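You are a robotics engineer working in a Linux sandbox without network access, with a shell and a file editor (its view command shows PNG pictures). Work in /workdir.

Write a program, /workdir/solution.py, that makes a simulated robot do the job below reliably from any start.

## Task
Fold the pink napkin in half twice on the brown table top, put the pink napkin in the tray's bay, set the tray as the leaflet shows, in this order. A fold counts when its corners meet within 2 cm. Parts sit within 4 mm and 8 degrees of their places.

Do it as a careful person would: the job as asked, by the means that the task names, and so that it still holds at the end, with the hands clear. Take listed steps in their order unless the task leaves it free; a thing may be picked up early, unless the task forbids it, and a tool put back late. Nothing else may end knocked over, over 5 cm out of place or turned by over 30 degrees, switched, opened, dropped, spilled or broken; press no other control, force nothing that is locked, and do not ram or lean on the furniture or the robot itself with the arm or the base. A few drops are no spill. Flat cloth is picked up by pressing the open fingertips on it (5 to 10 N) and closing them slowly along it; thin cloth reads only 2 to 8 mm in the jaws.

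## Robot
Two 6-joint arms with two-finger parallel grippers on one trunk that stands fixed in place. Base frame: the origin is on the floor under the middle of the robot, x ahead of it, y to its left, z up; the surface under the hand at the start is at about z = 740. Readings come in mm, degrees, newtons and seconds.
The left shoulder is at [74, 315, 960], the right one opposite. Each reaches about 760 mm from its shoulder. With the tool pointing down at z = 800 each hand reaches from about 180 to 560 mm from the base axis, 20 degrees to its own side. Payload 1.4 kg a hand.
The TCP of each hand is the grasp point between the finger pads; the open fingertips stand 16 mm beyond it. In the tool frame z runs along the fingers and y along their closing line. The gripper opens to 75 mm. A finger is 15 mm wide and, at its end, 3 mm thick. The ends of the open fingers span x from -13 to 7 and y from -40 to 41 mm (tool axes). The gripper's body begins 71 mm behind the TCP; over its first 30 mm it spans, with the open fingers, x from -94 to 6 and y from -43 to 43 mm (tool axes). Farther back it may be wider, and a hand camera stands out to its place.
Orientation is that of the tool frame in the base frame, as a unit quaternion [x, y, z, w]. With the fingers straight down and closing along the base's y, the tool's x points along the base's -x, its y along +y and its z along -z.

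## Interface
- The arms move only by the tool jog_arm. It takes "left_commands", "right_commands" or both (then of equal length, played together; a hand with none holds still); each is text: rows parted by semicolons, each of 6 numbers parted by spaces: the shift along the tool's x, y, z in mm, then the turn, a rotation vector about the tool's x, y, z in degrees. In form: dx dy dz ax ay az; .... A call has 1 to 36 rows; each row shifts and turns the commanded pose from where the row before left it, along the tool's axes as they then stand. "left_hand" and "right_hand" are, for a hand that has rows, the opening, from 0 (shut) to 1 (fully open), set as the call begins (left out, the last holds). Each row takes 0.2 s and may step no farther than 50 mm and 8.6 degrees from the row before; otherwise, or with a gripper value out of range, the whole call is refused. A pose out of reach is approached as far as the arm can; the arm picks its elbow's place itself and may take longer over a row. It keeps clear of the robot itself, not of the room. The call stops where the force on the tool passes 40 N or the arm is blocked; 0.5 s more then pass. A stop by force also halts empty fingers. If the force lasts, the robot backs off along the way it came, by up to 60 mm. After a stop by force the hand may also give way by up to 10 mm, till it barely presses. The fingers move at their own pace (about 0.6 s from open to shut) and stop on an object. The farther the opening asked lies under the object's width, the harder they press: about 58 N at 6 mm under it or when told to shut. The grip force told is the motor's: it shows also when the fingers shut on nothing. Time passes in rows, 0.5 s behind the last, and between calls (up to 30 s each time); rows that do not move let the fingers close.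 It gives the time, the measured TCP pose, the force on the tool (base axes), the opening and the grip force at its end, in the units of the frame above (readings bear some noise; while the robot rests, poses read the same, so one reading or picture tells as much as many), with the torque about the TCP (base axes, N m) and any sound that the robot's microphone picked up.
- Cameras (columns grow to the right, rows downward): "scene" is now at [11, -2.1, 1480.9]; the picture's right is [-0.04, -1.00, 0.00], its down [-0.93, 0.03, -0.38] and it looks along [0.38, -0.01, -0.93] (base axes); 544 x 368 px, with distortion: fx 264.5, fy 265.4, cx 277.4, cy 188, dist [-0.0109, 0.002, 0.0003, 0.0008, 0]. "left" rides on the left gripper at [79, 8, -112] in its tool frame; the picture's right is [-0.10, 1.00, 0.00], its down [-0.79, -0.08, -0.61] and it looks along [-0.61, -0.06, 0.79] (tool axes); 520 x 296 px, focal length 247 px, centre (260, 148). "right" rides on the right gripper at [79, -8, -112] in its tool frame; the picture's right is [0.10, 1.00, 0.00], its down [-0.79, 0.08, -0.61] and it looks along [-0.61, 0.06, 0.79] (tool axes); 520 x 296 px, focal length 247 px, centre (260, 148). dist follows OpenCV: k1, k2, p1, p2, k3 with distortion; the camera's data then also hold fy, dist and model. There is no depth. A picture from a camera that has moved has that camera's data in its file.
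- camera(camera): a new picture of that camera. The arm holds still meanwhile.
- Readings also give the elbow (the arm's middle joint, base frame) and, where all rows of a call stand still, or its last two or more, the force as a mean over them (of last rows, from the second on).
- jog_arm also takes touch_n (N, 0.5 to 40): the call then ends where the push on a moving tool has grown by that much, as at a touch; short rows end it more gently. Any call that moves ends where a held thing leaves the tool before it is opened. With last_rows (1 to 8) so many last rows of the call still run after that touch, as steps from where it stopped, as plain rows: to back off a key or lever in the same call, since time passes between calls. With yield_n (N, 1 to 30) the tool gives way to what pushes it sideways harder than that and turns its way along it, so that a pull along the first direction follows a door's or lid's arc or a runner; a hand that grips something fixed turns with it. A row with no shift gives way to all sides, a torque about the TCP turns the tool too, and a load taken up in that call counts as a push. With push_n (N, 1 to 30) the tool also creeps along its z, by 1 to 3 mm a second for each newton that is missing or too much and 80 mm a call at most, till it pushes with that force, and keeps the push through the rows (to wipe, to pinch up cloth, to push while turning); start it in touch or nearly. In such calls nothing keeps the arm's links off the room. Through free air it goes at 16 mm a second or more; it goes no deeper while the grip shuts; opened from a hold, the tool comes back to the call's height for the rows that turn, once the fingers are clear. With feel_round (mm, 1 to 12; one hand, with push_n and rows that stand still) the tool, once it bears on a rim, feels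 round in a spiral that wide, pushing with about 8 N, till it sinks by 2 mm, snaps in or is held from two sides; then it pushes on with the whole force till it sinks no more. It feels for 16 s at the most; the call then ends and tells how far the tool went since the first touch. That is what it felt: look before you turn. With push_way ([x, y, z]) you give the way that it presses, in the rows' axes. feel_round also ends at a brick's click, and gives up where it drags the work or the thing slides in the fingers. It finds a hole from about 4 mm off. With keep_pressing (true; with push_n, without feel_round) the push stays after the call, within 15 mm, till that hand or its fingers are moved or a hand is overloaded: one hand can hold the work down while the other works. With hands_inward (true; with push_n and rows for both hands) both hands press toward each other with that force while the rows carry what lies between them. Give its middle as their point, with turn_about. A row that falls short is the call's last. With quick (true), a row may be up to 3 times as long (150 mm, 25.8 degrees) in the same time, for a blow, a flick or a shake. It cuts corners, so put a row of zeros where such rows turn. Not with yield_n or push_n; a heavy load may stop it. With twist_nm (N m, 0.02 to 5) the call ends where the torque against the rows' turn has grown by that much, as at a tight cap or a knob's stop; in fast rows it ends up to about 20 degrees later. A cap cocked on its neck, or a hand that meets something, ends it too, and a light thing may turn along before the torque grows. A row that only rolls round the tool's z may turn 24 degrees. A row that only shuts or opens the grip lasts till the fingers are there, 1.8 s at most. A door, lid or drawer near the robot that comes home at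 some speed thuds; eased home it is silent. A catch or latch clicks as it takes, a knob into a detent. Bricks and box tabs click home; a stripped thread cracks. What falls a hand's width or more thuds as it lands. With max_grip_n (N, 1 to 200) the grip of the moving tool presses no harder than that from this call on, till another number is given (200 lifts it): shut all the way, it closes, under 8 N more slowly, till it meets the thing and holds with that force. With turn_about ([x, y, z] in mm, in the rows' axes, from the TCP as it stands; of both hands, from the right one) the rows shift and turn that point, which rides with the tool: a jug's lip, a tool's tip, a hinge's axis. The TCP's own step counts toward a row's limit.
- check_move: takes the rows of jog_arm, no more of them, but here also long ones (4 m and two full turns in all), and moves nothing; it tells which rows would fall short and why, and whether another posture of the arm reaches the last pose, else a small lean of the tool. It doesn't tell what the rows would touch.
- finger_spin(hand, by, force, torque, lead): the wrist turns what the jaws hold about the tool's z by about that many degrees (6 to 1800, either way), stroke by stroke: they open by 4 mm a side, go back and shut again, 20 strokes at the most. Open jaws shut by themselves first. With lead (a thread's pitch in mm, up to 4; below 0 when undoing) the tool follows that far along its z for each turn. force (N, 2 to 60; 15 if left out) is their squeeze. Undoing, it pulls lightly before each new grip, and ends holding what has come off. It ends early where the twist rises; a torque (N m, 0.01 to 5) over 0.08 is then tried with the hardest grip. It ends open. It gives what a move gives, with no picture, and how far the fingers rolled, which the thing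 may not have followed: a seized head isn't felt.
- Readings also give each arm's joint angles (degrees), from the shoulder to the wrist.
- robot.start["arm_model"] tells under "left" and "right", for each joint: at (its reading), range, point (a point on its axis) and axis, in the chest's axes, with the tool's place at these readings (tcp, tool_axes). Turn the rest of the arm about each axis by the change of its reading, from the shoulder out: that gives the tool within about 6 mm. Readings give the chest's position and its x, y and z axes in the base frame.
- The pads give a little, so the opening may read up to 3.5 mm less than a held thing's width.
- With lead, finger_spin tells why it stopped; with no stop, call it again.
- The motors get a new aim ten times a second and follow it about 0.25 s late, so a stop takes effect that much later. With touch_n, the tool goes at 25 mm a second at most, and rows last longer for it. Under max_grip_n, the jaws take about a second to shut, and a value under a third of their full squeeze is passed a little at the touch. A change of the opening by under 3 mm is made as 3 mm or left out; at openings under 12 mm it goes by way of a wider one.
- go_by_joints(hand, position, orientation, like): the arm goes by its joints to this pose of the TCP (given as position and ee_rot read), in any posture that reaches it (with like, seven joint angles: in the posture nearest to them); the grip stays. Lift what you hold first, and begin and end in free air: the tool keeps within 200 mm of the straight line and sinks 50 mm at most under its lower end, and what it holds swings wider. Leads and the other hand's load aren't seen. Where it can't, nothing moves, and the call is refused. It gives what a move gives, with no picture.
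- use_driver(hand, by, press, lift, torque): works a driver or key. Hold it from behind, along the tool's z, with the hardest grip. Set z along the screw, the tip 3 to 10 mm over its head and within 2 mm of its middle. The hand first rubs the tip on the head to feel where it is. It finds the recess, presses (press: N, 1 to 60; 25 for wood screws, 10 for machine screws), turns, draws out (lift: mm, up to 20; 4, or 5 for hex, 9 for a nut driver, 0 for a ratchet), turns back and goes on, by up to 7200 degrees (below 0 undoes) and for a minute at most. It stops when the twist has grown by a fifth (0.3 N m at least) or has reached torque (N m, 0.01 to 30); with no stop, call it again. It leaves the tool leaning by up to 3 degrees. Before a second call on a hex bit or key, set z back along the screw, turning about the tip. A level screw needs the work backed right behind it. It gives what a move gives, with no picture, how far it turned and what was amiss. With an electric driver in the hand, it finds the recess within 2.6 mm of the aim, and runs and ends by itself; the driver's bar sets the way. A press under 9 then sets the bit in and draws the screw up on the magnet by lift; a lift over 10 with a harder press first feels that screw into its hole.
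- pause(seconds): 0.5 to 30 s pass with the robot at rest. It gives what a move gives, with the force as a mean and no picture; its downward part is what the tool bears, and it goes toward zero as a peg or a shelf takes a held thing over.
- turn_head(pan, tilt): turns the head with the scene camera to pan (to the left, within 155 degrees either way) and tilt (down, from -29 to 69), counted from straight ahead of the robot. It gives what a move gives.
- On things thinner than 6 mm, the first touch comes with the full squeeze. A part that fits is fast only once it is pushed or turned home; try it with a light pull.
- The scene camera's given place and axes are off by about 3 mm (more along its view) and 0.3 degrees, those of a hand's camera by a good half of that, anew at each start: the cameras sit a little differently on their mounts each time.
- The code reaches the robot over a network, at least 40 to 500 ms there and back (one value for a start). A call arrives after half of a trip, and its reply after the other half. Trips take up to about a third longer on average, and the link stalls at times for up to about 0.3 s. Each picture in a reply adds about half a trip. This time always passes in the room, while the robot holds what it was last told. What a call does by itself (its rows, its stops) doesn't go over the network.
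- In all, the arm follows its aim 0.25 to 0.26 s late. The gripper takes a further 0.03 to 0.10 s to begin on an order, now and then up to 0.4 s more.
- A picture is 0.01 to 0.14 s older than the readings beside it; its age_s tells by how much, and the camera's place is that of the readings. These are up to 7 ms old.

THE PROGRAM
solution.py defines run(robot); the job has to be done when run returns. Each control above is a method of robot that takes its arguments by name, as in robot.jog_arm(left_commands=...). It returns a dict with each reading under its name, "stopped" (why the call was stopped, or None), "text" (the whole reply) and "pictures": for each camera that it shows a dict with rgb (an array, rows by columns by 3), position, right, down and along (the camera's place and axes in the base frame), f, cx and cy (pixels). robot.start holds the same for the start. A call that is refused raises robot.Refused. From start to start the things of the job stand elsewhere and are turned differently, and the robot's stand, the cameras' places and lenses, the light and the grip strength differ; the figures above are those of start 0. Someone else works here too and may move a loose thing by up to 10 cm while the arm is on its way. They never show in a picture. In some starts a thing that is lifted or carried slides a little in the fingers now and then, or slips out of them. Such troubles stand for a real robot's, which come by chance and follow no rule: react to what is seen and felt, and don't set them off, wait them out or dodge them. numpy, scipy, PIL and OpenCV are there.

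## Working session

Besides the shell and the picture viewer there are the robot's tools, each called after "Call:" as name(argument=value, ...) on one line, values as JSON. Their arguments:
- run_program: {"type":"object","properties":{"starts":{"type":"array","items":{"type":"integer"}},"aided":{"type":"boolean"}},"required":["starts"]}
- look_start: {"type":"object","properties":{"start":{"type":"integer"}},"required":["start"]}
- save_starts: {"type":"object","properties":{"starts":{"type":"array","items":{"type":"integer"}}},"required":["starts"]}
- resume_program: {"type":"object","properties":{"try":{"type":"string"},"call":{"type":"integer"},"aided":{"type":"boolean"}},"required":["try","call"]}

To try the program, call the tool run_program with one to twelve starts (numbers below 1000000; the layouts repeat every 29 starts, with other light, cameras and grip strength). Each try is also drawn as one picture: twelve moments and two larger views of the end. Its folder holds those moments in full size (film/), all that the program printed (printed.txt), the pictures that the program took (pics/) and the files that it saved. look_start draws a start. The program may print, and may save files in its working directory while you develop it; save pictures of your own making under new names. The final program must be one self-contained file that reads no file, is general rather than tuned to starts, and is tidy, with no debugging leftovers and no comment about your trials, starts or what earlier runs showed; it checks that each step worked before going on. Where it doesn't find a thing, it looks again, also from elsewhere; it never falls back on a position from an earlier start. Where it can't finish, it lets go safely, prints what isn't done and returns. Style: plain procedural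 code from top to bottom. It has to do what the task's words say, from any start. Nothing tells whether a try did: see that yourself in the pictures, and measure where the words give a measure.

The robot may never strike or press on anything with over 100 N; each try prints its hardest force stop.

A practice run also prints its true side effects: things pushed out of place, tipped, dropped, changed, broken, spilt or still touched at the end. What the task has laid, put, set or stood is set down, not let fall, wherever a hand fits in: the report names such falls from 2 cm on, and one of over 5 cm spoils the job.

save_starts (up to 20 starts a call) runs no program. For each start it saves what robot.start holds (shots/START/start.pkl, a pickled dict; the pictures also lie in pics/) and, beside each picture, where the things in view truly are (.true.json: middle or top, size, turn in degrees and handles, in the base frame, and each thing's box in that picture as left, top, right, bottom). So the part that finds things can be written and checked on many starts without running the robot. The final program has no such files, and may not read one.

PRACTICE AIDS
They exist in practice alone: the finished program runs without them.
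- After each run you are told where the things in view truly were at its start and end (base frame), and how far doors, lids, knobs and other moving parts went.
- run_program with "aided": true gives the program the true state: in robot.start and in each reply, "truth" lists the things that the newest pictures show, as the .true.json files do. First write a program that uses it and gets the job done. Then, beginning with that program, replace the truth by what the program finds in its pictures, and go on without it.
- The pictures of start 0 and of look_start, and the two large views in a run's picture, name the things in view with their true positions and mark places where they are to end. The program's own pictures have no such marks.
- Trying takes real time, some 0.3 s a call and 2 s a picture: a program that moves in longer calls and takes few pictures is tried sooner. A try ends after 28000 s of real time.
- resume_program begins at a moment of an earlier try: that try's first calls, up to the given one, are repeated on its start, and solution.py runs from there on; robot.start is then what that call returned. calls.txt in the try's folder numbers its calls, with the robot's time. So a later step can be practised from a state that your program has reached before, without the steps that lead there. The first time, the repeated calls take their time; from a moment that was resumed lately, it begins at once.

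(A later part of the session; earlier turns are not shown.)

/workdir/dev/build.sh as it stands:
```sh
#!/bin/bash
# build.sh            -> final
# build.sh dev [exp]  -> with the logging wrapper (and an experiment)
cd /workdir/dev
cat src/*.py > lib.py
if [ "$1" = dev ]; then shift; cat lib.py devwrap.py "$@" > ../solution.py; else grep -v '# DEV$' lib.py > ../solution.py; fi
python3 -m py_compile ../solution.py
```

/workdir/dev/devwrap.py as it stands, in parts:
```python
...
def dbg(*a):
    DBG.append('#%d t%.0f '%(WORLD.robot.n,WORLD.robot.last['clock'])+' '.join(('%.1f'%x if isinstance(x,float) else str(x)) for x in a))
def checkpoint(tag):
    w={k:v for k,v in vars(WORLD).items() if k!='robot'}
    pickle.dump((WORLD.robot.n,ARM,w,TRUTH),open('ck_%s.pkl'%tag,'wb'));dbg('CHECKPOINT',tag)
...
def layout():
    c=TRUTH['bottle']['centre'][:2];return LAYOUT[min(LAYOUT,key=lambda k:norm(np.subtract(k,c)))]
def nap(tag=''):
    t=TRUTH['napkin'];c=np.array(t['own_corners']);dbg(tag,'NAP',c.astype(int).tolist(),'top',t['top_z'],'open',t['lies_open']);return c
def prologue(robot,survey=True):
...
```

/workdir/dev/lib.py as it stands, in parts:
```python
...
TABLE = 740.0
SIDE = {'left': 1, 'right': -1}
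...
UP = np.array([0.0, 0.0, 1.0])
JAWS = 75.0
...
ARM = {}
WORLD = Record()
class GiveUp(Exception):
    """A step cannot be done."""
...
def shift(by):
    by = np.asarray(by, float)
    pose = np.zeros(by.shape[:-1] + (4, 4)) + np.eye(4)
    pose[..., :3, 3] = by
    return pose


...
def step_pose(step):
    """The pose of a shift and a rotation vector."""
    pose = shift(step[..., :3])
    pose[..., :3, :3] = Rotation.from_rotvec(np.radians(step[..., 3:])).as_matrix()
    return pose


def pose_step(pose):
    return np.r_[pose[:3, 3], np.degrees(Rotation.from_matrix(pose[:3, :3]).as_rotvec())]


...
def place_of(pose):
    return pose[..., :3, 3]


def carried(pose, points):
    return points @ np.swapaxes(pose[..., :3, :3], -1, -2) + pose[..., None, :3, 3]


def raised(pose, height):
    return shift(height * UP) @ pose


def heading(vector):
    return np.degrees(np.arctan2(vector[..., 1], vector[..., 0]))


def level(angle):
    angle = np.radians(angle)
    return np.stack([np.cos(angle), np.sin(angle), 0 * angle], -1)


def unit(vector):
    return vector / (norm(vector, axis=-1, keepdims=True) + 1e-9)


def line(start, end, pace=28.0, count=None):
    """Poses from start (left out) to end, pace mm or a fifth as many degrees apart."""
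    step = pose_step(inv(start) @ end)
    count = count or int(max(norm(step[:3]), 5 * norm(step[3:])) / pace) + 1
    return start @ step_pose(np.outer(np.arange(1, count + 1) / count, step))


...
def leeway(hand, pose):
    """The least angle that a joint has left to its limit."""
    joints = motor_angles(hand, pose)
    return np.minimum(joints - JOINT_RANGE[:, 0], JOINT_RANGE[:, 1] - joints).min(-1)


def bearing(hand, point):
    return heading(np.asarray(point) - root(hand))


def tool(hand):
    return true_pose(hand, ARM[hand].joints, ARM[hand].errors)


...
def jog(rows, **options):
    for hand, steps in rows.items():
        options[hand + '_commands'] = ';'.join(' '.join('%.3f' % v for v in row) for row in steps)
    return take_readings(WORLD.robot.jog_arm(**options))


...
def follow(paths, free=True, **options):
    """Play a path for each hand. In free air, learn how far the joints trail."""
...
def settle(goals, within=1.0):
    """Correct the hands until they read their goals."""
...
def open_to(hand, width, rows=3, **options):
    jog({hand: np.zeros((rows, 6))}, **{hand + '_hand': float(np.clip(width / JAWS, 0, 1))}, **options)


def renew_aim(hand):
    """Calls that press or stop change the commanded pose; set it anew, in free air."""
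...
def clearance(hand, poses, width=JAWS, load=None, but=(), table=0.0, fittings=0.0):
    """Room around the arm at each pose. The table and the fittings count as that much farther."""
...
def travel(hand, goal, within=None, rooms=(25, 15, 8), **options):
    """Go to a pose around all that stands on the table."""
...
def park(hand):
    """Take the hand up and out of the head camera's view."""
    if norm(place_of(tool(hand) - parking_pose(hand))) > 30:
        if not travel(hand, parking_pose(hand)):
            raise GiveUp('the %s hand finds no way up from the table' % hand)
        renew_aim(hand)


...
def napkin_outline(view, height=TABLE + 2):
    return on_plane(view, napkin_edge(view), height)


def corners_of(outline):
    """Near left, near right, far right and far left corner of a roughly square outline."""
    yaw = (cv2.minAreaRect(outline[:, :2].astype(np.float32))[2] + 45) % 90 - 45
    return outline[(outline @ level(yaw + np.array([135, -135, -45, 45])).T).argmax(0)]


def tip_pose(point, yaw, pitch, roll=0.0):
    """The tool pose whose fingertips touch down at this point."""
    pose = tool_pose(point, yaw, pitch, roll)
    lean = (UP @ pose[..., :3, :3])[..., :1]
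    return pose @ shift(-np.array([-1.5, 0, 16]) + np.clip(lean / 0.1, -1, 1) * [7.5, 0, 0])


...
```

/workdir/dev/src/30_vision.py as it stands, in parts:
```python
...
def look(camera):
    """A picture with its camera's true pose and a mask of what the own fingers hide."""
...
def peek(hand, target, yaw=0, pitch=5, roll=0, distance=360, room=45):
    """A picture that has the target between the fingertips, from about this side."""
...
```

View /tmp/m.png

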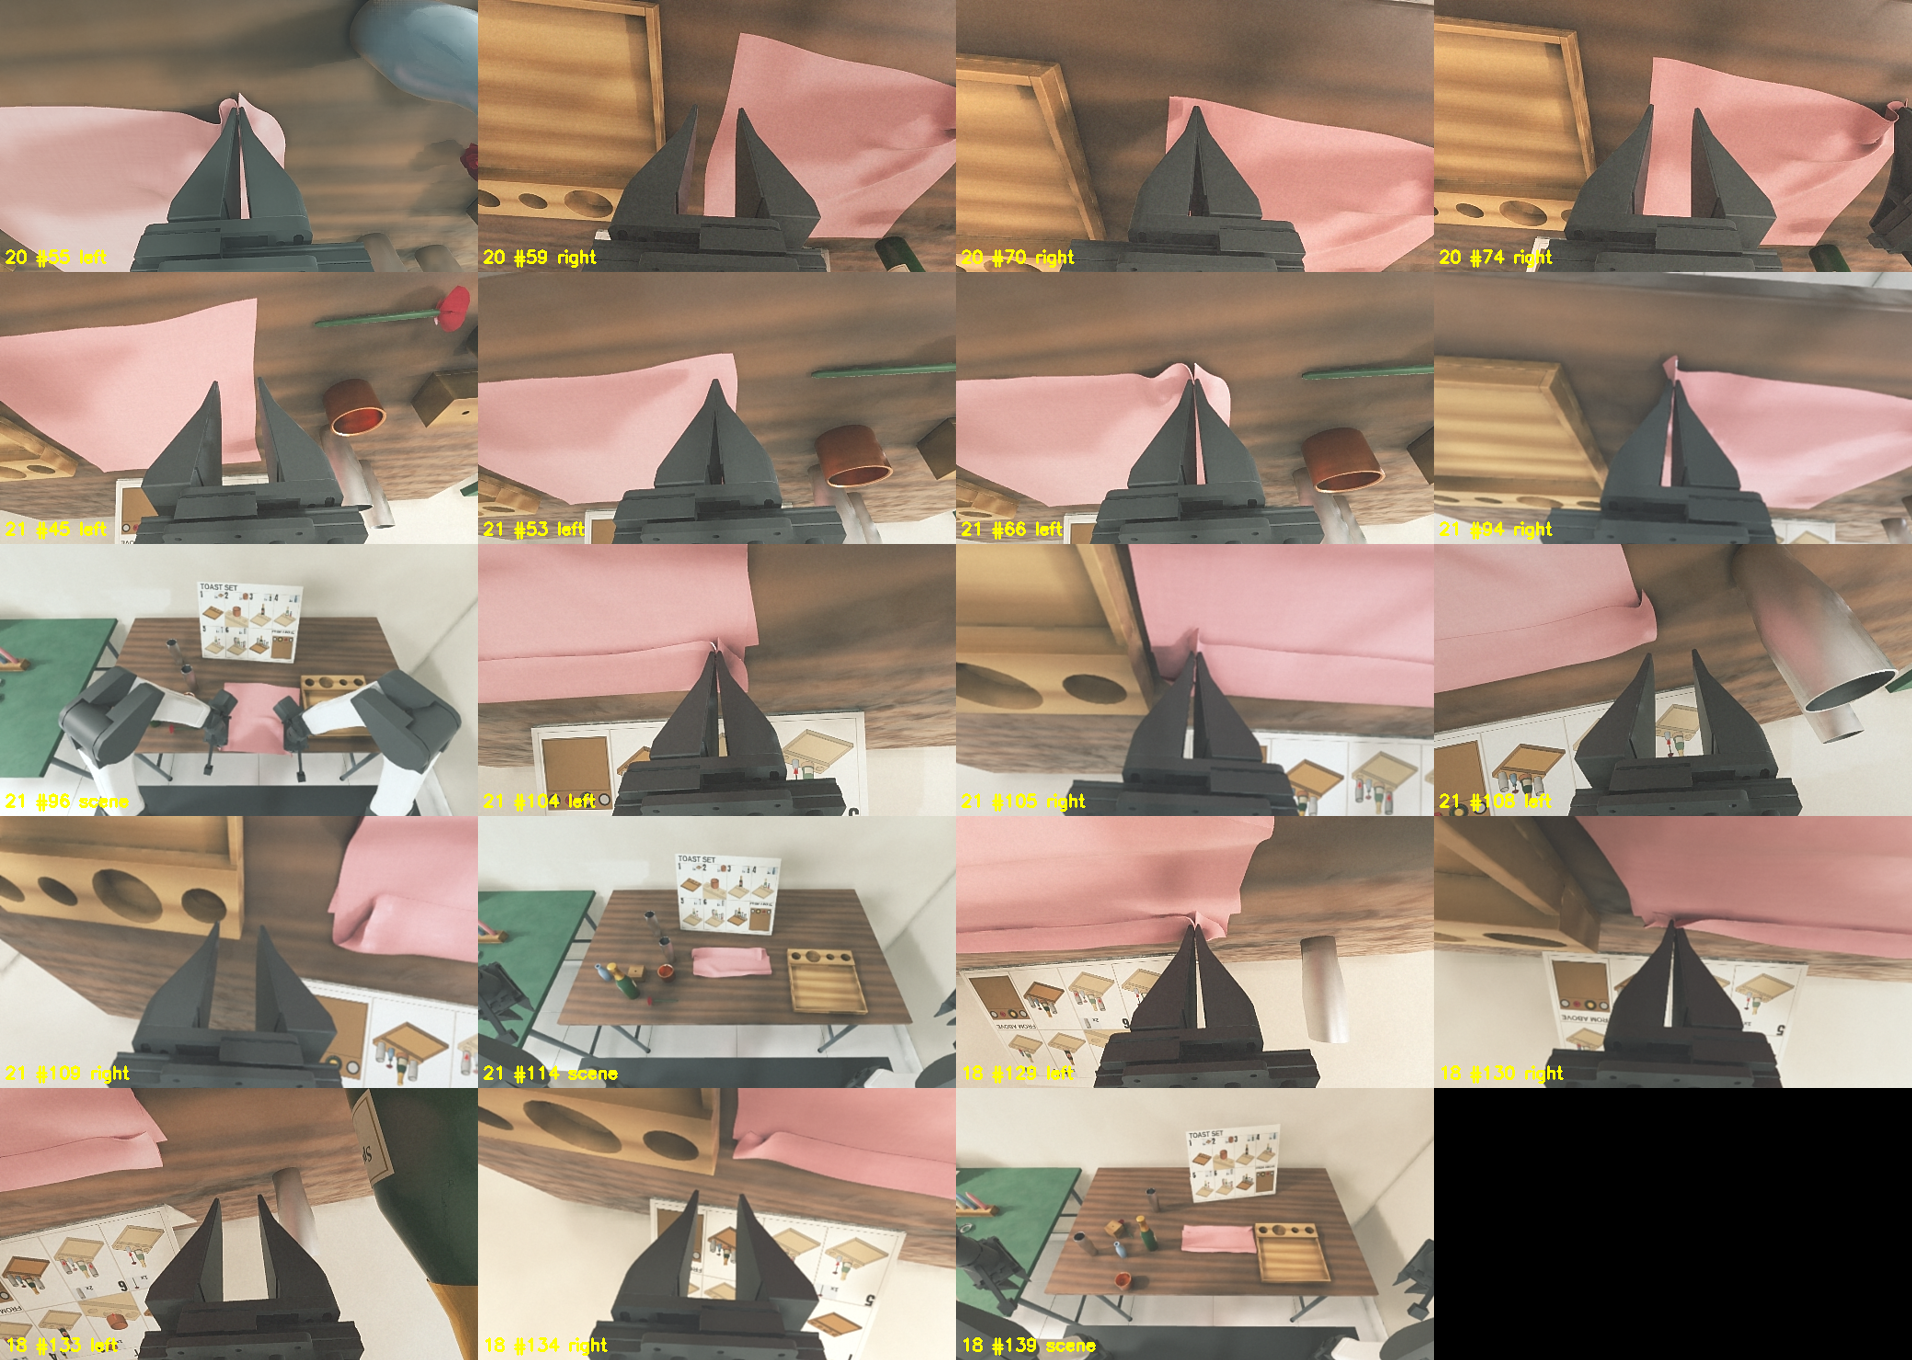

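```bash
cd /workdir/dev && cat > x3.py <<'E'
def press(hands,force,rows,**o):
    before={h:tool(h) for h in hands}
    r=jog({h:np.zeros((rows,6)) for h in hands},push_n=force,**o)
    for h in hands: ARM[h].aim=raised(ARM[h].aim,tool(h)[2,3]-before[h][2,3])
def pinch2(G,w,force=7):
    for h,g in G.items():
        open_to(h,w);dbg(h,'clear',clearance(h,g[None],w,table=30),leeway(h,g))
        if not travel(h,raised(g,25)): raise GiveUp('no way')
    follow({h:line(tool(h),raised(g,7),10) for h,g in G.items()});settle({h:raised(g,7) for h,g in G.items()},1.5)
    press(G,force,10)
    for h,g in G.items(): dbg('pressed',pose_step(inv(g)@tool(h)),ARM[h].force)
    for _ in range(3):
        before=[ARM[h].width for h in G]
        press(G,force,14,**{h+'_hand':0.0 for h in G})
        dbg('closing',[(ARM[h].width,ARM[h].squeeze) for h in G])
        if all(ARM[h].squeeze>15 and ARM[h].width<12 for h in G): break
    for h,g in G.items(): dbg('closed',pose_step(inv(g)@tool(h)));ARM[h].aim=raised(ARM[h].aim,-force/0.7)
    follow({h:line(tool(h),raised(g,20),count=6) for h,g in G.items()},free=False)
    for h in G: renew_aim(h)
    for h in G: look(h)
    dbg('lifted',[(ARM[h].width,ARM[h].squeeze) for h in G]);nap()
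    return all(ARM[h].width>.6 for h in G)
def leaning(pose,toward,angle):
    "body leans toward a level direction, about the fingertips"
    tip=carried(pose,np.array([[0,0,16.]]))[0]
    return shift(tip)@step_pose(np.r_[0,0,0,np.cross(UP,toward)*angle])@shift(-tip)@pose
def lay(ends,toward,hang,tilt,w,extra=35):
    "ends: upright poses with the tips on the table at the end of the lay"
    tops={h:leaning(shift((hang+15)*UP-(hang+extra)*toward)@e,toward,25) for h,e in ends.items()}
    ups={h:raised(tool(h),TABLE+hang+25-tool(h)[2,3]) for h in ends}
    ups={h:leaning(u,-level(bearing(h,place_of(u))) if len(ends)==1 else toward,20) for h,u in ups.items()}
    lows={h:leaning(raised(e,6),toward,tilt) for h,e in ends.items()}
    P={h:np.concatenate([line(tool(h),ups[h],count=14),line(ups[h],tops[h],count=12)]) for h in ends}
    Q={h:line(tops[h],lows[h],count=24) for h in ends}
    for h in ends: dbg(h,'clear',clearance(h,P[h],3,table=30).min(),clearance(h,Q[h],3,table=30).min(),leeway(h,P[h]).min(),leeway(h,Q[h]).min())
    follow(P);look('scene');nap('hang')
    for h in SIDE: look(h)
    follow(Q);look('scene');nap('laid')
    for h in SIDE: look(h)
    jog({h:np.zeros((3,6)) for h in ends},**{h+'_hand':18/JAWS for h in ends})
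    follow({h:np.concatenate([line(tool(h),raised(lows[h],5)@shift([0,0,-45]),count=8),[raised(lows[h],25)@shift([0,0,-50])]]) for h in ends})
    for h in ends: look(h)
    for h in ends: park(h)
def gaps():
    T=nap();d=norm(T[:,None,:2]-T[None,:,:2],axis=-1);dbg('GAPS',d[np.triu_indices(4,1)].round())
def seen():
    C=corners_of(napkin_outline(look('scene')));fwd=unit(C[2]+C[3]-C[0]-C[1]);lft=unit(C[0]+C[3]-C[1]-C[2])
    dbg('seen',C[:,:2].round().tolist());C[:,2]=TABLE+1;return C,fwd,lft
def body(robot):
    prologue(robot)
    w={2:45,23:60,19:75,11:36}[layout()]
    C,fwd,lft=seen();nap('start');mid=C.mean(0)
    G={h:tip_pose(mid+s*125*lft,heading(fwd)-90*s,0) for h,s in SIDE.items()}
    if not pinch2(G,w): return
    xf=max(WORLD.table_front+40,345)+w/2
    lay({h:tip_pose([xf,mid[1]+s*125,TABLE],-90*s,0) for h,s in SIDE.items()},np.array([-1.,0,0]),162-w/2,45,w)
    C,fwd,lft=seen();gaps();checkpoint('fold1');mid=C.mean(0)+UP
    h='right'
    p=[p for p in range(0,31,5) if leeway(h,tip_pose(mid,heading(lft)-90,p))>5][0];dbg('pitch',p)
    peek('left',mid+40*UP,0,20,0,360,30)
    if not pinch2({h:tip_pose(mid,heading(lft)-90,p)},w): return
    lay({h:tip_pose([mid[0],mid[1]-70,TABLE],0,p)},np.array([0,-1.,0]),162-w/2,45,w)
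    peek('left',mid,0,5,0,300,30);park('left')
    C,fwd,lft=seen();gaps();checkpoint('fold2')
E
./build.sh dev x3.py
```

```text
(no output)
```

Call:
run_program(starts=[2,23,48,11], aided=true)

```text
start 2: the program ran to its end; ended at 118 s after 59 calls; force stops 0; side effects: toast napkin is still touched; picture: runs/014_start2/film.png
truly, at the start (base frame, mm): pink napkin middle [458.0, -47.0, 740.0], its own corners [[290.0, 119.0, 741.0], [295.0, -205.0, 741.0], [618.0, -205.0, 742.0], [613.0, 117.0, 741.0]], 100% lying open; brown table top top [640.0, -50.0, 740.0], turned -90.0 degrees; tray's bay top [415.0, -375.0, 748.0], turned -90.0 degrees; toasting flute middle [422.0, 195.0, 799.0], turned 22.0 degrees; copper bottle sleeve middle [312.0, 185.0, 762.0], turned -170.0 degrees; slim vase middle [331.0, 293.0, 782.0], turned 145.0 degrees; toasting flute middle [482.0, 460.0, 799.0], turned -135.0 degrees; small sparkling wine bottle middle [583.0, 229.0, 832.0], turned 134.0 degrees; silk rose middle [473.0, 407.0, 749.0], turned -99.0 degrees; rose block middle [460.0, 335.0, 761.0], turned -90.0 degrees; oak toast tray middle [450.0, -375.0, 754.0], turned -90.0 degrees
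truly, at the end (base frame, mm): pink napkin middle [462.0, -41.0, 742.0], its own corners [[310.0, 124.0, 741.0], [307.0, -200.0, 741.0], [626.0, -188.0, 742.0], [584.0, 132.0, 741.0]], 96% lying open; brown table top top [640.0, -50.0, 740.0], turned -90.0 degrees; toasting flute middle [422.0, 195.0, 799.0], turned 22.0 degrees; copper bottle sleeve middle [312.0, 185.0, 762.0], turned -170.0 degrees; slim vase middle [331.0, 293.0, 782.0], turned 145.0 degrees; toasting flute middle [482.0, 460.0, 799.0], turned -135.0 degrees; small sparkling wine bottle middle [583.0, 229.0, 832.0], turned 134.0 degrees; silk rose middle [473.0, 407.0, 749.0], turned -99.0 degrees; oak toast tray middle [450.0, -375.0, 754.0], turned -90.0 degrees; leaflet middle [853.0, -99.0, 873.0], turned -98.0 degrees

start 23: the program ran to its end; ended at 140 s after 62 calls; force stops 0; side effects: toast napkin is still touched; picture: runs/014_start23/film.png
truly, at the start (base frame, mm): pink napkin middle [425.0, -96.0, 740.0], its own corners [[260.0, 74.0, 741.0], [258.0, -250.0, 741.0], [581.0, -259.0, 742.0], [584.0, 65.0, 741.0]], 100% lying open; brown table top top [590.0, -100.0, 740.0], turned -90.0 degrees; tray's bay top [365.0, -425.0, 748.0], turned -90.0 degrees; toasting flute middle [540.0, 262.0, 799.0], turned 11.0 degrees; copper bottle sleeve middle [321.0, 348.0, 762.0], turned -155.0 degrees; slim vase middle [250.0, 104.0, 782.0], turned -166.0 degrees; toasting flute middle [319.0, 106.0, 799.0], turned 24.0 degrees; small sparkling wine bottle middle [296.0, 235.0, 832.0], turned 138.0 degrees; silk rose middle [501.0, 148.0, 749.0], turned 45.0 degrees; oak toast tray middle [400.0, -425.0, 754.0], turned -90.0 degrees; rose block middle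 [410.0, 285.0, 761.0], turned -90.0 degrees
truly, at the end (base frame, mm): pink napkin middle [441.0, -100.0, 741.0], its own corners [[289.0, 71.0, 741.0], [289.0, -252.0, 741.0], [566.0, -271.0, 742.0], [601.0, 49.0, 741.0]], 96% lying open; brown table top top [590.0, -100.0, 740.0], turned -90.0 degrees; toasting flute middle [540.0, 262.0, 799.0], turned 11.0 degrees; copper bottle sleeve middle [321.0, 348.0, 762.0], turned -155.0 degrees; slim vase middle [250.0, 104.0, 782.0], turned -166.0 degrees; toasting flute middle [319.0, 106.0, 799.0], turned 24.0 degrees; small sparkling wine bottle middle [296.0, 235.0, 832.0], turned 138.0 degrees; oak toast tray middle [400.0, -425.0, 754.0], turned -90.0 degrees; leaflet middle [774.0, -108.0, 873.0], turned -87.0 degrees

start 48: the program ran to its end; ended at 128 s after 56 calls; force stops 0; side effects: toast napkin is still touched; picture: runs/014_start48/film.png
truly, at the start (base frame, mm): pink napkin middle [399.0, -110.0, 740.0], its own corners [[238.0, 63.0, 741.0], [229.0, -260.0, 741.0], [551.0, -275.0, 742.0], [561.0, 47.0, 741.0]], 100% lying open; brown table top top [590.0, -100.0, 740.0], turned -90.0 degrees; tray's bay top [365.0, -425.0, 748.0], turned -90.0 degrees; toasting flute middle [309.0, 113.0, 799.0], turned 35.0 degrees; copper bottle sleeve middle [695.0, 143.0, 762.0], turned -71.0 degrees; slim vase middle [494.0, 233.0, 782.0], turned 52.0 degrees; toasting flute middle [458.0, 368.0, 799.0], turned -93.0 degrees; small sparkling wine bottle middle [363.0, 192.0, 832.0], turned 88.0 degrees; silk rose middle [379.0, 351.0, 750.0], turned 76.0 degrees; rose block middle [388.0, 309.0, 761.0], turned -87.0 degrees; oak toast tray middle [400.0, -425.0,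 754.0], turned -90.0 degrees
truly, at the end (base frame, mm): pink napkin middle [416.0, -120.0, 744.0], its own corners [[275.0, 58.0, 741.0], [272.0, -266.0, 741.0], [508.0, -293.0, 746.0], [592.0, 8.0, 741.0]], 90% lying open; brown table top top [590.0, -100.0, 740.0], turned -90.0 degrees; tray's bay top [365.0, -425.0, 748.0], turned -90.0 degrees; toasting flute middle [309.0, 113.0, 799.0], turned 35.0 degrees; copper bottle sleeve middle [695.0, 143.0, 762.0], turned -71.0 degrees; slim vase middle [494.0, 233.0, 782.0], turned 52.0 degrees; toasting flute middle [458.0, 368.0, 799.0], turned -93.0 degrees; oak toast tray middle [400.0, -425.0, 754.0], turned -90.0 degrees; leaflet middle [786.0, -233.0, 873.0], turned -89.0 degrees

start 11: the program ran to its end; ended at 115 s after 58 calls; force stops 0; side effects: toast napkin is still touched; picture: runs/014_start11/film.png
truly, at the start (base frame, mm): pink napkin middle [425.0, 54.0, 740.0], its own corners [[260.0, 224.0, 741.0], [258.0, -100.0, 741.0], [581.0, -109.0, 742.0], [584.0, 215.0, 741.0]], 100% lying open; brown table top top [590.0, 50.0, 740.0], turned -90.0 degrees; tray's bay top [365.0, -275.0, 748.0], turned -90.0 degrees; toasting flute middle [357.0, 271.0, 799.0], turned -171.0 degrees; copper bottle sleeve middle [250.0, 291.0, 762.0], turned -137.0 degrees; slim vase middle [561.0, 456.0, 782.0], turned 146.0 degrees; toasting flute middle [517.0, 287.0, 799.0], turned 173.0 degrees; small sparkling wine bottle middle [326.0, 409.0, 832.0], turned -156.0 degrees; silk rose middle [501.0, 424.0, 749.0], turned 68.0 degrees; rose block middle [414.0, 376.0, 761.0], turned -85.0 degrees; oak toast tray middle [400.0, -275.0, 754.0], turned -90.0 degrees
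truly, at the end (base frame, mm): pink napkin middle [432.0, 61.0, 743.0], its own corners [[286.0, 231.0, 741.0], [268.0, -93.0, 741.0], [589.0, -93.0, 742.0], [562.0, 230.0, 741.0]], 97% lying open; brown table top top [590.0, 50.0, 740.0], turned -90.0 degrees; toasting flute middle [357.0, 271.0, 799.0], turned -171.0 degrees; copper bottle sleeve middle [250.0, 291.0, 762.0], turned -137.0 degrees; toasting flute middle [517.0, 287.0, 799.0], turned 173.0 degrees; small sparkling wine bottle middle [326.0, 409.0, 832.0], turned -156.0 degrees; rose block middle [414.0, 376.0, 761.0], turned -85.0 degrees; oak toast tray middle [400.0, -275.0, 754.0], turned -90.0 degrees; leaflet middle [827.0, -52.0, 873.0], turned -83.0 degrees
```

```bash
cd /workdir; for s in 2 23 48 11; do echo == $s; cut -c1-170 runs/014_start$s/dbg.txt | grep -v -e fittings -e CHECK; done
```

```text
== 2
#19 t34 cal left 7 [-0.3 -0.3  1.3 -0.4  0.4  1.7  1.5  2.   0.9 -5.2 -0.1  2.3] miss 0.42
#39 t74 cal right 7 [ 0.4 -0.8  2.   2.9  0.3  0.2 20.2  0.6 -0.7 -4.1  0.8  3. ] miss 0.38
#42 t83 seen [[294.0, 122.0], [297.0, -201.0], [618.0, -199.0], [613.0, 118.0]]
#42 t83 start NAP [[290, 119, 741], [295, -205, 741], [618, -205, 742], [613, 117, 741]] top 742.0 open 1.0
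#43 t84 left clear [2.] 36.4
#45 t95 right clear [31.] 49.8
#53 t110 pressed [-0.4  0.9  2.  -0.  -0.1  0.2] [-0.4 -1.   6.2]
#53 t110 pressed [-1.1 -3.3  0.9  1.1 -0.4 -0.1] [-0.9  0.2  4.4]
#54 t114 closing [(1.7, 60.2), (0.0, 44.6)]
#54 t114 closed [-0.4  1.2  2.4 -0.1 -0.2  0.2]
#54 t114 closed [-0.1 -1.8  1.7  0.5 -0.3 -0. ]
#59 t118 lifted [(1.7, 60.5), (0.0, 44.1)]
#59 t118  NAP [[310, 124, 741], [307, -200, 741], [626, -188, 742], [584, 132, 741]] top 767.0 open 1.0
== 23
#19 t39 cal left 7 [ -0.5   0.4  -1.   -0.8  -0.6  -1.8 -10.1  -4.   -1.6  -3.3   2.1   0.4] miss 0.44
#39 t84 cal right 7 [ 0.  -1.1  2.5  1.5  0.2  3.2 15.2 -7.5  1.3 -1.3 -2.8 -0.4] miss 0.47
#42 t94 seen [[262.0, 66.0], [261.0, -252.0], [580.0, -264.0], [586.0, 55.0]]
#42 t94 start NAP [[260, 74, 741], [258, -250, 741], [581, -259, 742], [584, 65, 741]] top 742.0 open 1.0
#43 t95 left clear [31.] 32.0
#45 t105 right clear [31.] 46.9
#54 t121 pressed [-3.5  0.5  0.4 -0.4 -0.4  0.3] [0.1 1.2 5.2]
#54 t121 pressed [-1.9 -3.  -0.7  0.8 -0.2  0.1] [-1.5 -0.3  5.2]
#55 t129 closing [(0.6, 1.1), (1.7, 60.2)]
#56 t132 closing [(0.6, 1.1), (1.7, 59.8)]
#57 t136 closing [(0.6, 0.9), (1.7, 60.4)]
#57 t136 closed [-4.  -0.3  1.1 -0.4 -0.2  0.4]
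#57 t136 closed [-2.  -7.1 -0.1  1.6  0.1  0.3]
#62 t140 lifted [(0.6, 0.0), (1.7, 59.9)]
#62 t140  NAP [[289, 71, 741], [289, -252, 741], [566, -271, 742], [601, 49, 741]] top 764.0 open 1.0
== 48
#19 t38 cal left 7 [-0.6  0.8  0.6  1.7 -0.4 -4.7 13.5 -3.1  2.2 -2.9  1.5  2.5] miss 0.55
#39 t85 cal right 7 [-0.  -1.   1.9  1.6 -0.2 -0.9 19.7  2.4 -2.5 -3.2  1.9  2.2] miss 0.40
#42 t93 seen [[244.0, 62.0], [236.0, -259.0], [557.0, -268.0], [566.0, 44.0]]
#42 t93 start NAP [[238, 63, 741], [229, -260, 741], [551, -275, 742], [561, 47, 741]] top 743.0 open 1.0
#43 t95 left clear [31.] 41.3
#45 t105 right clear [31.] 50.4
#50 t118 pressed [-4.2  4.3  2.3 -1.  -0.8 -0.2] [-0.3  0.6  4.5]
#50 t118 pressed [ 0.2 -0.6  2.3  0.2  0.7  0.2] [-1.5  0.3  8.8]
#51 t123 closing [(0.0, 37.2), (2.2, 48.4)]
#51 t123 closed [-4.5  5.   3.8 -1.6 -0.5 -0.2]
#51 t123 closed [ 1.  -0.4  2.3  0.3  1.1  0.2]
#56 t127 lifted [(0.0, 37.5), (2.2, 48.4)]
#56 t127  NAP [[275, 58, 741], [272, -266, 741], [508, -293, 746], [592, 8, 741]] top 774.0 open 0.9
== 11
#19 t34 cal left 7 [ -0.9  -0.4   1.2  -5.4  -1.1   4.6 -18.5   4.1   3.5  -7.    1.4   2.4] miss 0.42
#39 t74 cal right 7 [-0.5  0.5  0.8 -1.9 -1.1 -0.9 -2.6  0.2  2.6 -6.  -2.5  1.2] miss 0.40
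#42 t82 seen [[263.0, 226.0], [260.0, -97.0], [550.0, -106.0], [586.0, 215.0]]
#42 t82 start NAP [[260, 224, 741], [258, -100, 741], [581, -109, 742], [584, 215, 741]] top 742.0 open 1.0
#43 t84 left clear [20.6] 42.8
#45 t94 right clear [31.] 40.0
#52 t107 pressed [-1.   2.4  1.3 -0.4 -0.  -0.2] [-0.8  0.   6.5]
#52 t107 pressed [-0.8 -0.9  3.9  0.1 -0.   0.2] [0.2 0.1 6.7]
#53 t111 closing [(1.7, 39.0), (0.0, 40.7)]
#53 t111 closed [-0.4  3.5  1.1 -0.7 -0.2 -0.3]
#53 t111 closed [ 0.1 -0.   4.5 -0.1  0.3  0.1]
#58 t115 lifted [(1.7, 39.2), (0.0, 40.3)]
#58 t115  NAP [[286, 231, 741], [268, -93, 741], [589, -93, 742], [562, 230, 741]] top 769.0 open 1.0
```

```bash
cd /workdir; ls; ls dev dev/src runs | head -100; cat dev/build.sh; wc -l dev/src/*.py dev/*.py
```

```text
__pycache__
dev
pics
runs
shots
solution.py
start0
dev:
boxcal.py
build.sh
cal.pkl
cal.py
cal2.py
devwrap.py
e1.py
e2.py
e3.py
e4.py
e5.py
e6.py
e7.py
ef.py
g_left.png
g_right.png
head.py
kin.py
kin0.py
lg.py
lib.py
m.png
mont.py
off.py
src
t.py
t_cal.py
t_cal2.py
tab.py
x1.py
x2.py
x3.py

dev/src:
10_core.py
20_plan.py
30_vision.py
34_find.py
40_napkin.py

runs:
003_start0
004_start0
005_start2
006_start1
006_start2
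006_start3
007_start2
007_start4
007_start8
008_start2
008_start4
008_start8
009_start11
009_start22
009_start3
009_start7
010_start9
011_start19
011_start4
012_start19
012_start4
013_start18
013_start20
013_start21
013_start24
014_start11
014_start2
014_start23
014_start48
#!/bin/bash
# build.sh            -> final
# build.sh dev [exp]  -> with the logging wrapper (and an experiment)
cd /workdir/dev
cat src/*.py > lib.py
if [ "$1" = dev ]; then shift; cat lib.py devwrap.py "$@" > ../solution.py; else grep -v '# DEV$' lib.py > ../solution.py; fi
python3 -m py_compile ../solution.py
   261 dev/src/10_core.py
   167 dev/src/20_plan.py
   172 dev/src/30_vision.py
    96 dev/src/34_find.py
    57 dev/src/40_napkin.py
    25 dev/boxcal.py
    38 dev/cal.py
    26 dev/cal2.py
    69 dev/devwrap.py
    21 dev/e1.py
    21 dev/e2.py
    40 dev/e3.py
    29 dev/e4.py
    22 dev/e5.py
    19 dev/e6.py
    18 dev/e7.py
    56 dev/ef.py
    92 dev/head.py
    43 dev/kin.py
    20 dev/kin0.py
    29 dev/lg.py
   753 dev/lib.py
    16 dev/mont.py
    24 dev/off.py
    27 dev/t.py
    11 dev/t_cal.py
    27 dev/t_cal2.py
    15 dev/tab.py
    20 dev/x1.py
    41 dev/x2.py
    64 dev/x3.py
  2319 total
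```

```bash
cd /workdir/dev; cat src/10_core.py
```

```text
"""Fold the napkin twice, lay it in the tray's bay, then set the tray as the leaflet shows.

Lengths are in mm and angles in degrees. A pose is a 4 x 4 matrix in the base frame.
"""
from itertools import product
from types import SimpleNamespace as Record

import cv2
import numpy as np
from numpy.linalg import inv, norm
from scipy.ndimage import map_coordinates
from scipy.optimize import least_squares
from scipy.spatial.transform import Rotation

TABLE = 740.0
SIDE = {'left': 1, 'right': -1}
X, Y, Z = 0, 1, 2
UP = np.array([0.0, 0.0, 1.0])
JAWS = 75.0
CAMERA = np.array([79.0, 0.0, -112.0])
JOINT_RANGE = np.array([[-148, 173], [-88, 118], [22, 175], [-88, 88], [2, 178], [-118, 118]])

ARM = {}
WORLD = Record()


class GiveUp(Exception):
    """A step cannot be done."""


# ---------------------------------------------------------------- poses

def shift(by):
    by = np.asarray(by, float)
    pose = np.zeros(by.shape[:-1] + (4, 4)) + np.eye(4)
    pose[..., :3, 3] = by
    return pose


def turn(axis, angle):
    angle = np.radians(angle)
    i, j = (axis + 1) % 3, (axis + 2) % 3
    pose = np.zeros(np.shape(angle) + (4, 4)) + np.eye(4)
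    pose[..., i, i] = pose[..., j, j] = np.cos(angle)
    pose[..., j, i] = np.sin(angle)
    pose[..., i, j] = -np.sin(angle)
    return pose


def step_pose(step):
    """The pose of a shift and a rotation vector."""
    pose = shift(step[..., :3])
    pose[..., :3, :3] = Rotation.from_rotvec(np.radians(step[..., 3:])).as_matrix()
    return pose


def pose_step(pose):
    return np.r_[pose[:3, 3], np.degrees(Rotation.from_matrix(pose[:3, :3]).as_rotvec())]


def tool_pose(point, yaw, pitch, roll=0.0):
    """Fingers down, then swung forward by pitch toward the heading yaw."""
    return shift(point) @ turn(Z, yaw) @ turn(Y, 180 - np.asarray(pitch)) @ turn(Z, roll)


def place_of(pose):
    return pose[..., :3, 3]


def carried(pose, points):
    return points @ np.swapaxes(pose[..., :3, :3], -1, -2) + pose[..., None, :3, 3]


def raised(pose, height):
    return shift(height * UP) @ pose


def heading(vector):
    return np.degrees(np.arctan2(vector[..., 1], vector[..., 0]))


def level(angle):
    angle = np.radians(angle)
    return np.stack([np.cos(angle), np.sin(angle), 0 * angle], -1)


def unit(vector):
    return vector / (norm(vector, axis=-1, keepdims=True) + 1e-9)


def line(start, end, pace=28.0, count=None):
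    """Poses from start (left out) to end, pace mm or a fifth as many degrees apart."""
    step = pose_step(inv(start) @ end)
    count = count or int(max(norm(step[:3]), 5 * norm(step[3:])) / pace) + 1
    return start @ step_pose(np.outer(np.arange(1, count + 1) / count, step))


def lines(poses, pace=28.0):
    return np.concatenate([line(a, b, pace) for a, b in zip(poses, poses[1:])])


# ---------------------------------------------------------------- kinematics

def root(hand):
    return np.array([60.0, 300.0 * SIDE[hand], 960.0])


def chain(hand, joints):
    """Poses of elbow, wrist, knuckle and tool."""
    side, q = SIDE[hand], np.moveaxis(joints, -1, 0)
    shoulder = shift(root(hand)) @ turn(Z, -side * q[0]) @ shift([20, 0, 0])
    elbow = shoulder @ turn(Y, q[1]) @ shift([0, 0, 264])
    wrist = elbow @ turn(Y, q[2] - 90) @ shift([245, 0, 60])
    knuckle = wrist @ turn(Y, q[3]) @ shift([74, 0, 0])
    flange = knuckle @ turn(Z, side * (q[4] - 90)) @ turn(X, -side * q[5])
    return elbow, wrist, knuckle, flange @ shift([166.3, 0, -44]) @ turn(Y, 90)


def joints_for(hand, pose):
    """Joint angles of a tool pose; out of reach, the elbow's angle leaves its range."""
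    side = SIDE[hand]
    knuckle = place_of(pose @ shift([-44, 0, -166.3])) - root(hand)
    yaw = heading(knuckle)
    flange = turn(Z, -yaw) @ pose @ turn(Y, -90)
    swing = np.degrees(np.arcsin(np.clip(flange[..., 1, 0], -1, 1)))
    dip = np.arctan2(-flange[..., 2, 0], flange[..., 0, 0])
    roll = np.degrees(np.arctan2(-flange[..., 1, 2], flange[..., 1, 1]))
    out = norm(knuckle[..., :2], axis=-1) - 20 - 74 * np.cos(dip)
    up = knuckle[..., 2] + 74 * np.sin(dip)
    upper, fore, span = 264.0, np.hypot(245, 60), np.hypot(out, up)
    lift = np.arccos(np.clip((upper ** 2 + span ** 2 - fore ** 2) / (2 * upper * span), -1, 1))
    bend = np.arccos(np.clip((span ** 2 - upper ** 2 - fore ** 2) / (2 * upper * fore), -1, 1))
    shoulder = np.degrees(np.arctan2(out, up) - lift)
    elbow = np.degrees(bend + np.arctan2(60, 245))
    wrist = np.degrees(dip) - shoulder - elbow + 90
    return np.stack([-side * yaw, shoulder, elbow, wrist, 90 + side * swing, -side * roll], -1)


def motor_angles(hand, pose):
    """What the motors read when the tool truly has this pose."""
    errors = ARM[hand].errors
    return joints_for(hand, shift(-errors[6:9]) @ pose) - errors[:6]


def true_pose(hand, joints, errors):
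    return shift(errors[6:9]) @ chain(hand, joints + errors[:6])[-1]


def leeway(hand, pose):
    """The least angle that a joint has left to its limit."""
    joints = motor_angles(hand, pose)
    return np.minimum(joints - JOINT_RANGE[:, 0], JOINT_RANGE[:, 1] - joints).min(-1)


def bearing(hand, point):
    return heading(np.asarray(point) - root(hand))


def tool(hand):
    return true_pose(hand, ARM[hand].joints, ARM[hand].errors)


# ---------------------------------------------------------------- motion

def start_arms(reply):
    """errors: joint offsets, shift of the arm's root and shift of its camera on the mount.

    aim is the commanded pose. The joints trail it by sag, and by play against their way.
    """
    for hand in SIDE:
        ARM[hand] = Record(errors=np.zeros(12), sag=np.zeros(6), way=np.zeros(6), load=None,
                           play=np.array([0.25, 0.7, 0.5, 0.45, 0.45, 0.3]))
    take_readings(reply)
    for hand, arm in ARM.items():
        arm.aim = chain(hand, arm.joints)[-1]


def take_readings(reply):
    for hand, arm in ARM.items():
        pose = shift(reply[hand + '_position'])
        pose[:3, :3] = Rotation.from_quat(reply[hand + '_ee_rot']).as_matrix()
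        arm.joints = joints_for(hand, pose)
        arm.width = reply[hand + '_gripper_width']
        arm.squeeze = reply[hand + '_grasp_force']
        arm.force = np.array(reply[hand + '_ft_force'])
    return reply


def jog(rows, **options):
    for hand, steps in rows.items():
        options[hand + '_commands'] = ';'.join(' '.join('%.3f' % v for v in row) for row in steps)
    return take_readings(WORLD.robot.jog_arm(**options))


def rows_for(hand, poses):
    """Rows that take the tool through these poses, leading each joint by what it trails."""
    arm, rows = ARM[hand], []
    before = arm.joints
    for joints in motor_angles(hand, poses):
        arm.way = np.where(abs(joints - before) > 0.03, np.sign(joints - before), arm.way)
        step = pose_step(inv(arm.aim) @ chain(hand, joints + arm.sag + arm.play * arm.way)[-1])
        step = (step / max(1, norm(step[:3]) / 49, norm(step[3:]) / 8.4)).round(3)
        arm.aim = arm.aim @ step_pose(step)
        rows.append(step)
        before = joints
    return rows


def follow(paths, free=True, **options):
    """Play a path for each hand. In free air, learn how far the joints trail."""
    count = max(len(path) for path in paths.values()) + 1
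    paths = {hand: np.array(path)[np.minimum(np.arange(count), len(path) - 1)]
             for hand, path in paths.items()}
    for part in np.array_split(np.arange(count), (count + 35) // 36):
        reply = jog({hand: rows_for(hand, path[part]) for hand, path in paths.items()}, **options)
        if reply['stopped']:
            for hand in paths:
                ARM[hand].aim = chain(hand, ARM[hand].joints + ARM[hand].sag)[-1]
            return False
    for hand, path in paths.items():
        arm = ARM[hand]
        miss = np.clip(motor_angles(hand, path[-1]) - arm.joints, -2, 2) * free
        arm.sag = np.clip(arm.sag + 0.8 * miss, -5, 5)
        arm.play = np.clip(arm.play + 0.2 * np.clip(miss, -0.5, 0.5) * arm.way, 0.1, 1.3)
    return True


def settle(goals, within=1.0):
    """Correct the hands until they read their goals."""
    for _ in range(6):
        misses = {hand: pose_step(inv(goal) @ tool(hand)) for hand, goal in goals.items()}
        off = {hand: [goals[hand]] for hand, miss in misses.items()
               if max(norm(miss[:3]), 2.5 * norm(miss[3:])) > within}
        if not off or not follow(off):
            return


def glide(hand, goal, pace=28.0, within=None, **options):
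    """Go straight to a pose."""
    done = follow({hand: line(tool(hand), goal, pace)}, **options)
    if done and within:
        settle({hand: goal}, within)
    return done


def open_to(hand, width, rows=3, **options):
    jog({hand: np.zeros((rows, 6))}, **{hand + '_hand': float(np.clip(width / JAWS, 0, 1))}, **options)


def renew_aim(hand):
    """Calls that press or stop change the commanded pose; set it anew, in free air."""
    arm = ARM[hand]
    aim = chain(hand, arm.joints)[-1]
    try:
        take_readings(WORLD.robot.go_by_joints(
            hand=hand, position=place_of(aim).tolist(), like=np.insert(arm.joints, 2, 0).tolist(),
            orientation=Rotation.from_matrix(aim[:3, :3]).as_quat().tolist()))
    except WORLD.robot.Refused:
        return
    arm.aim, arm.sag = aim, np.zeros(6)
```

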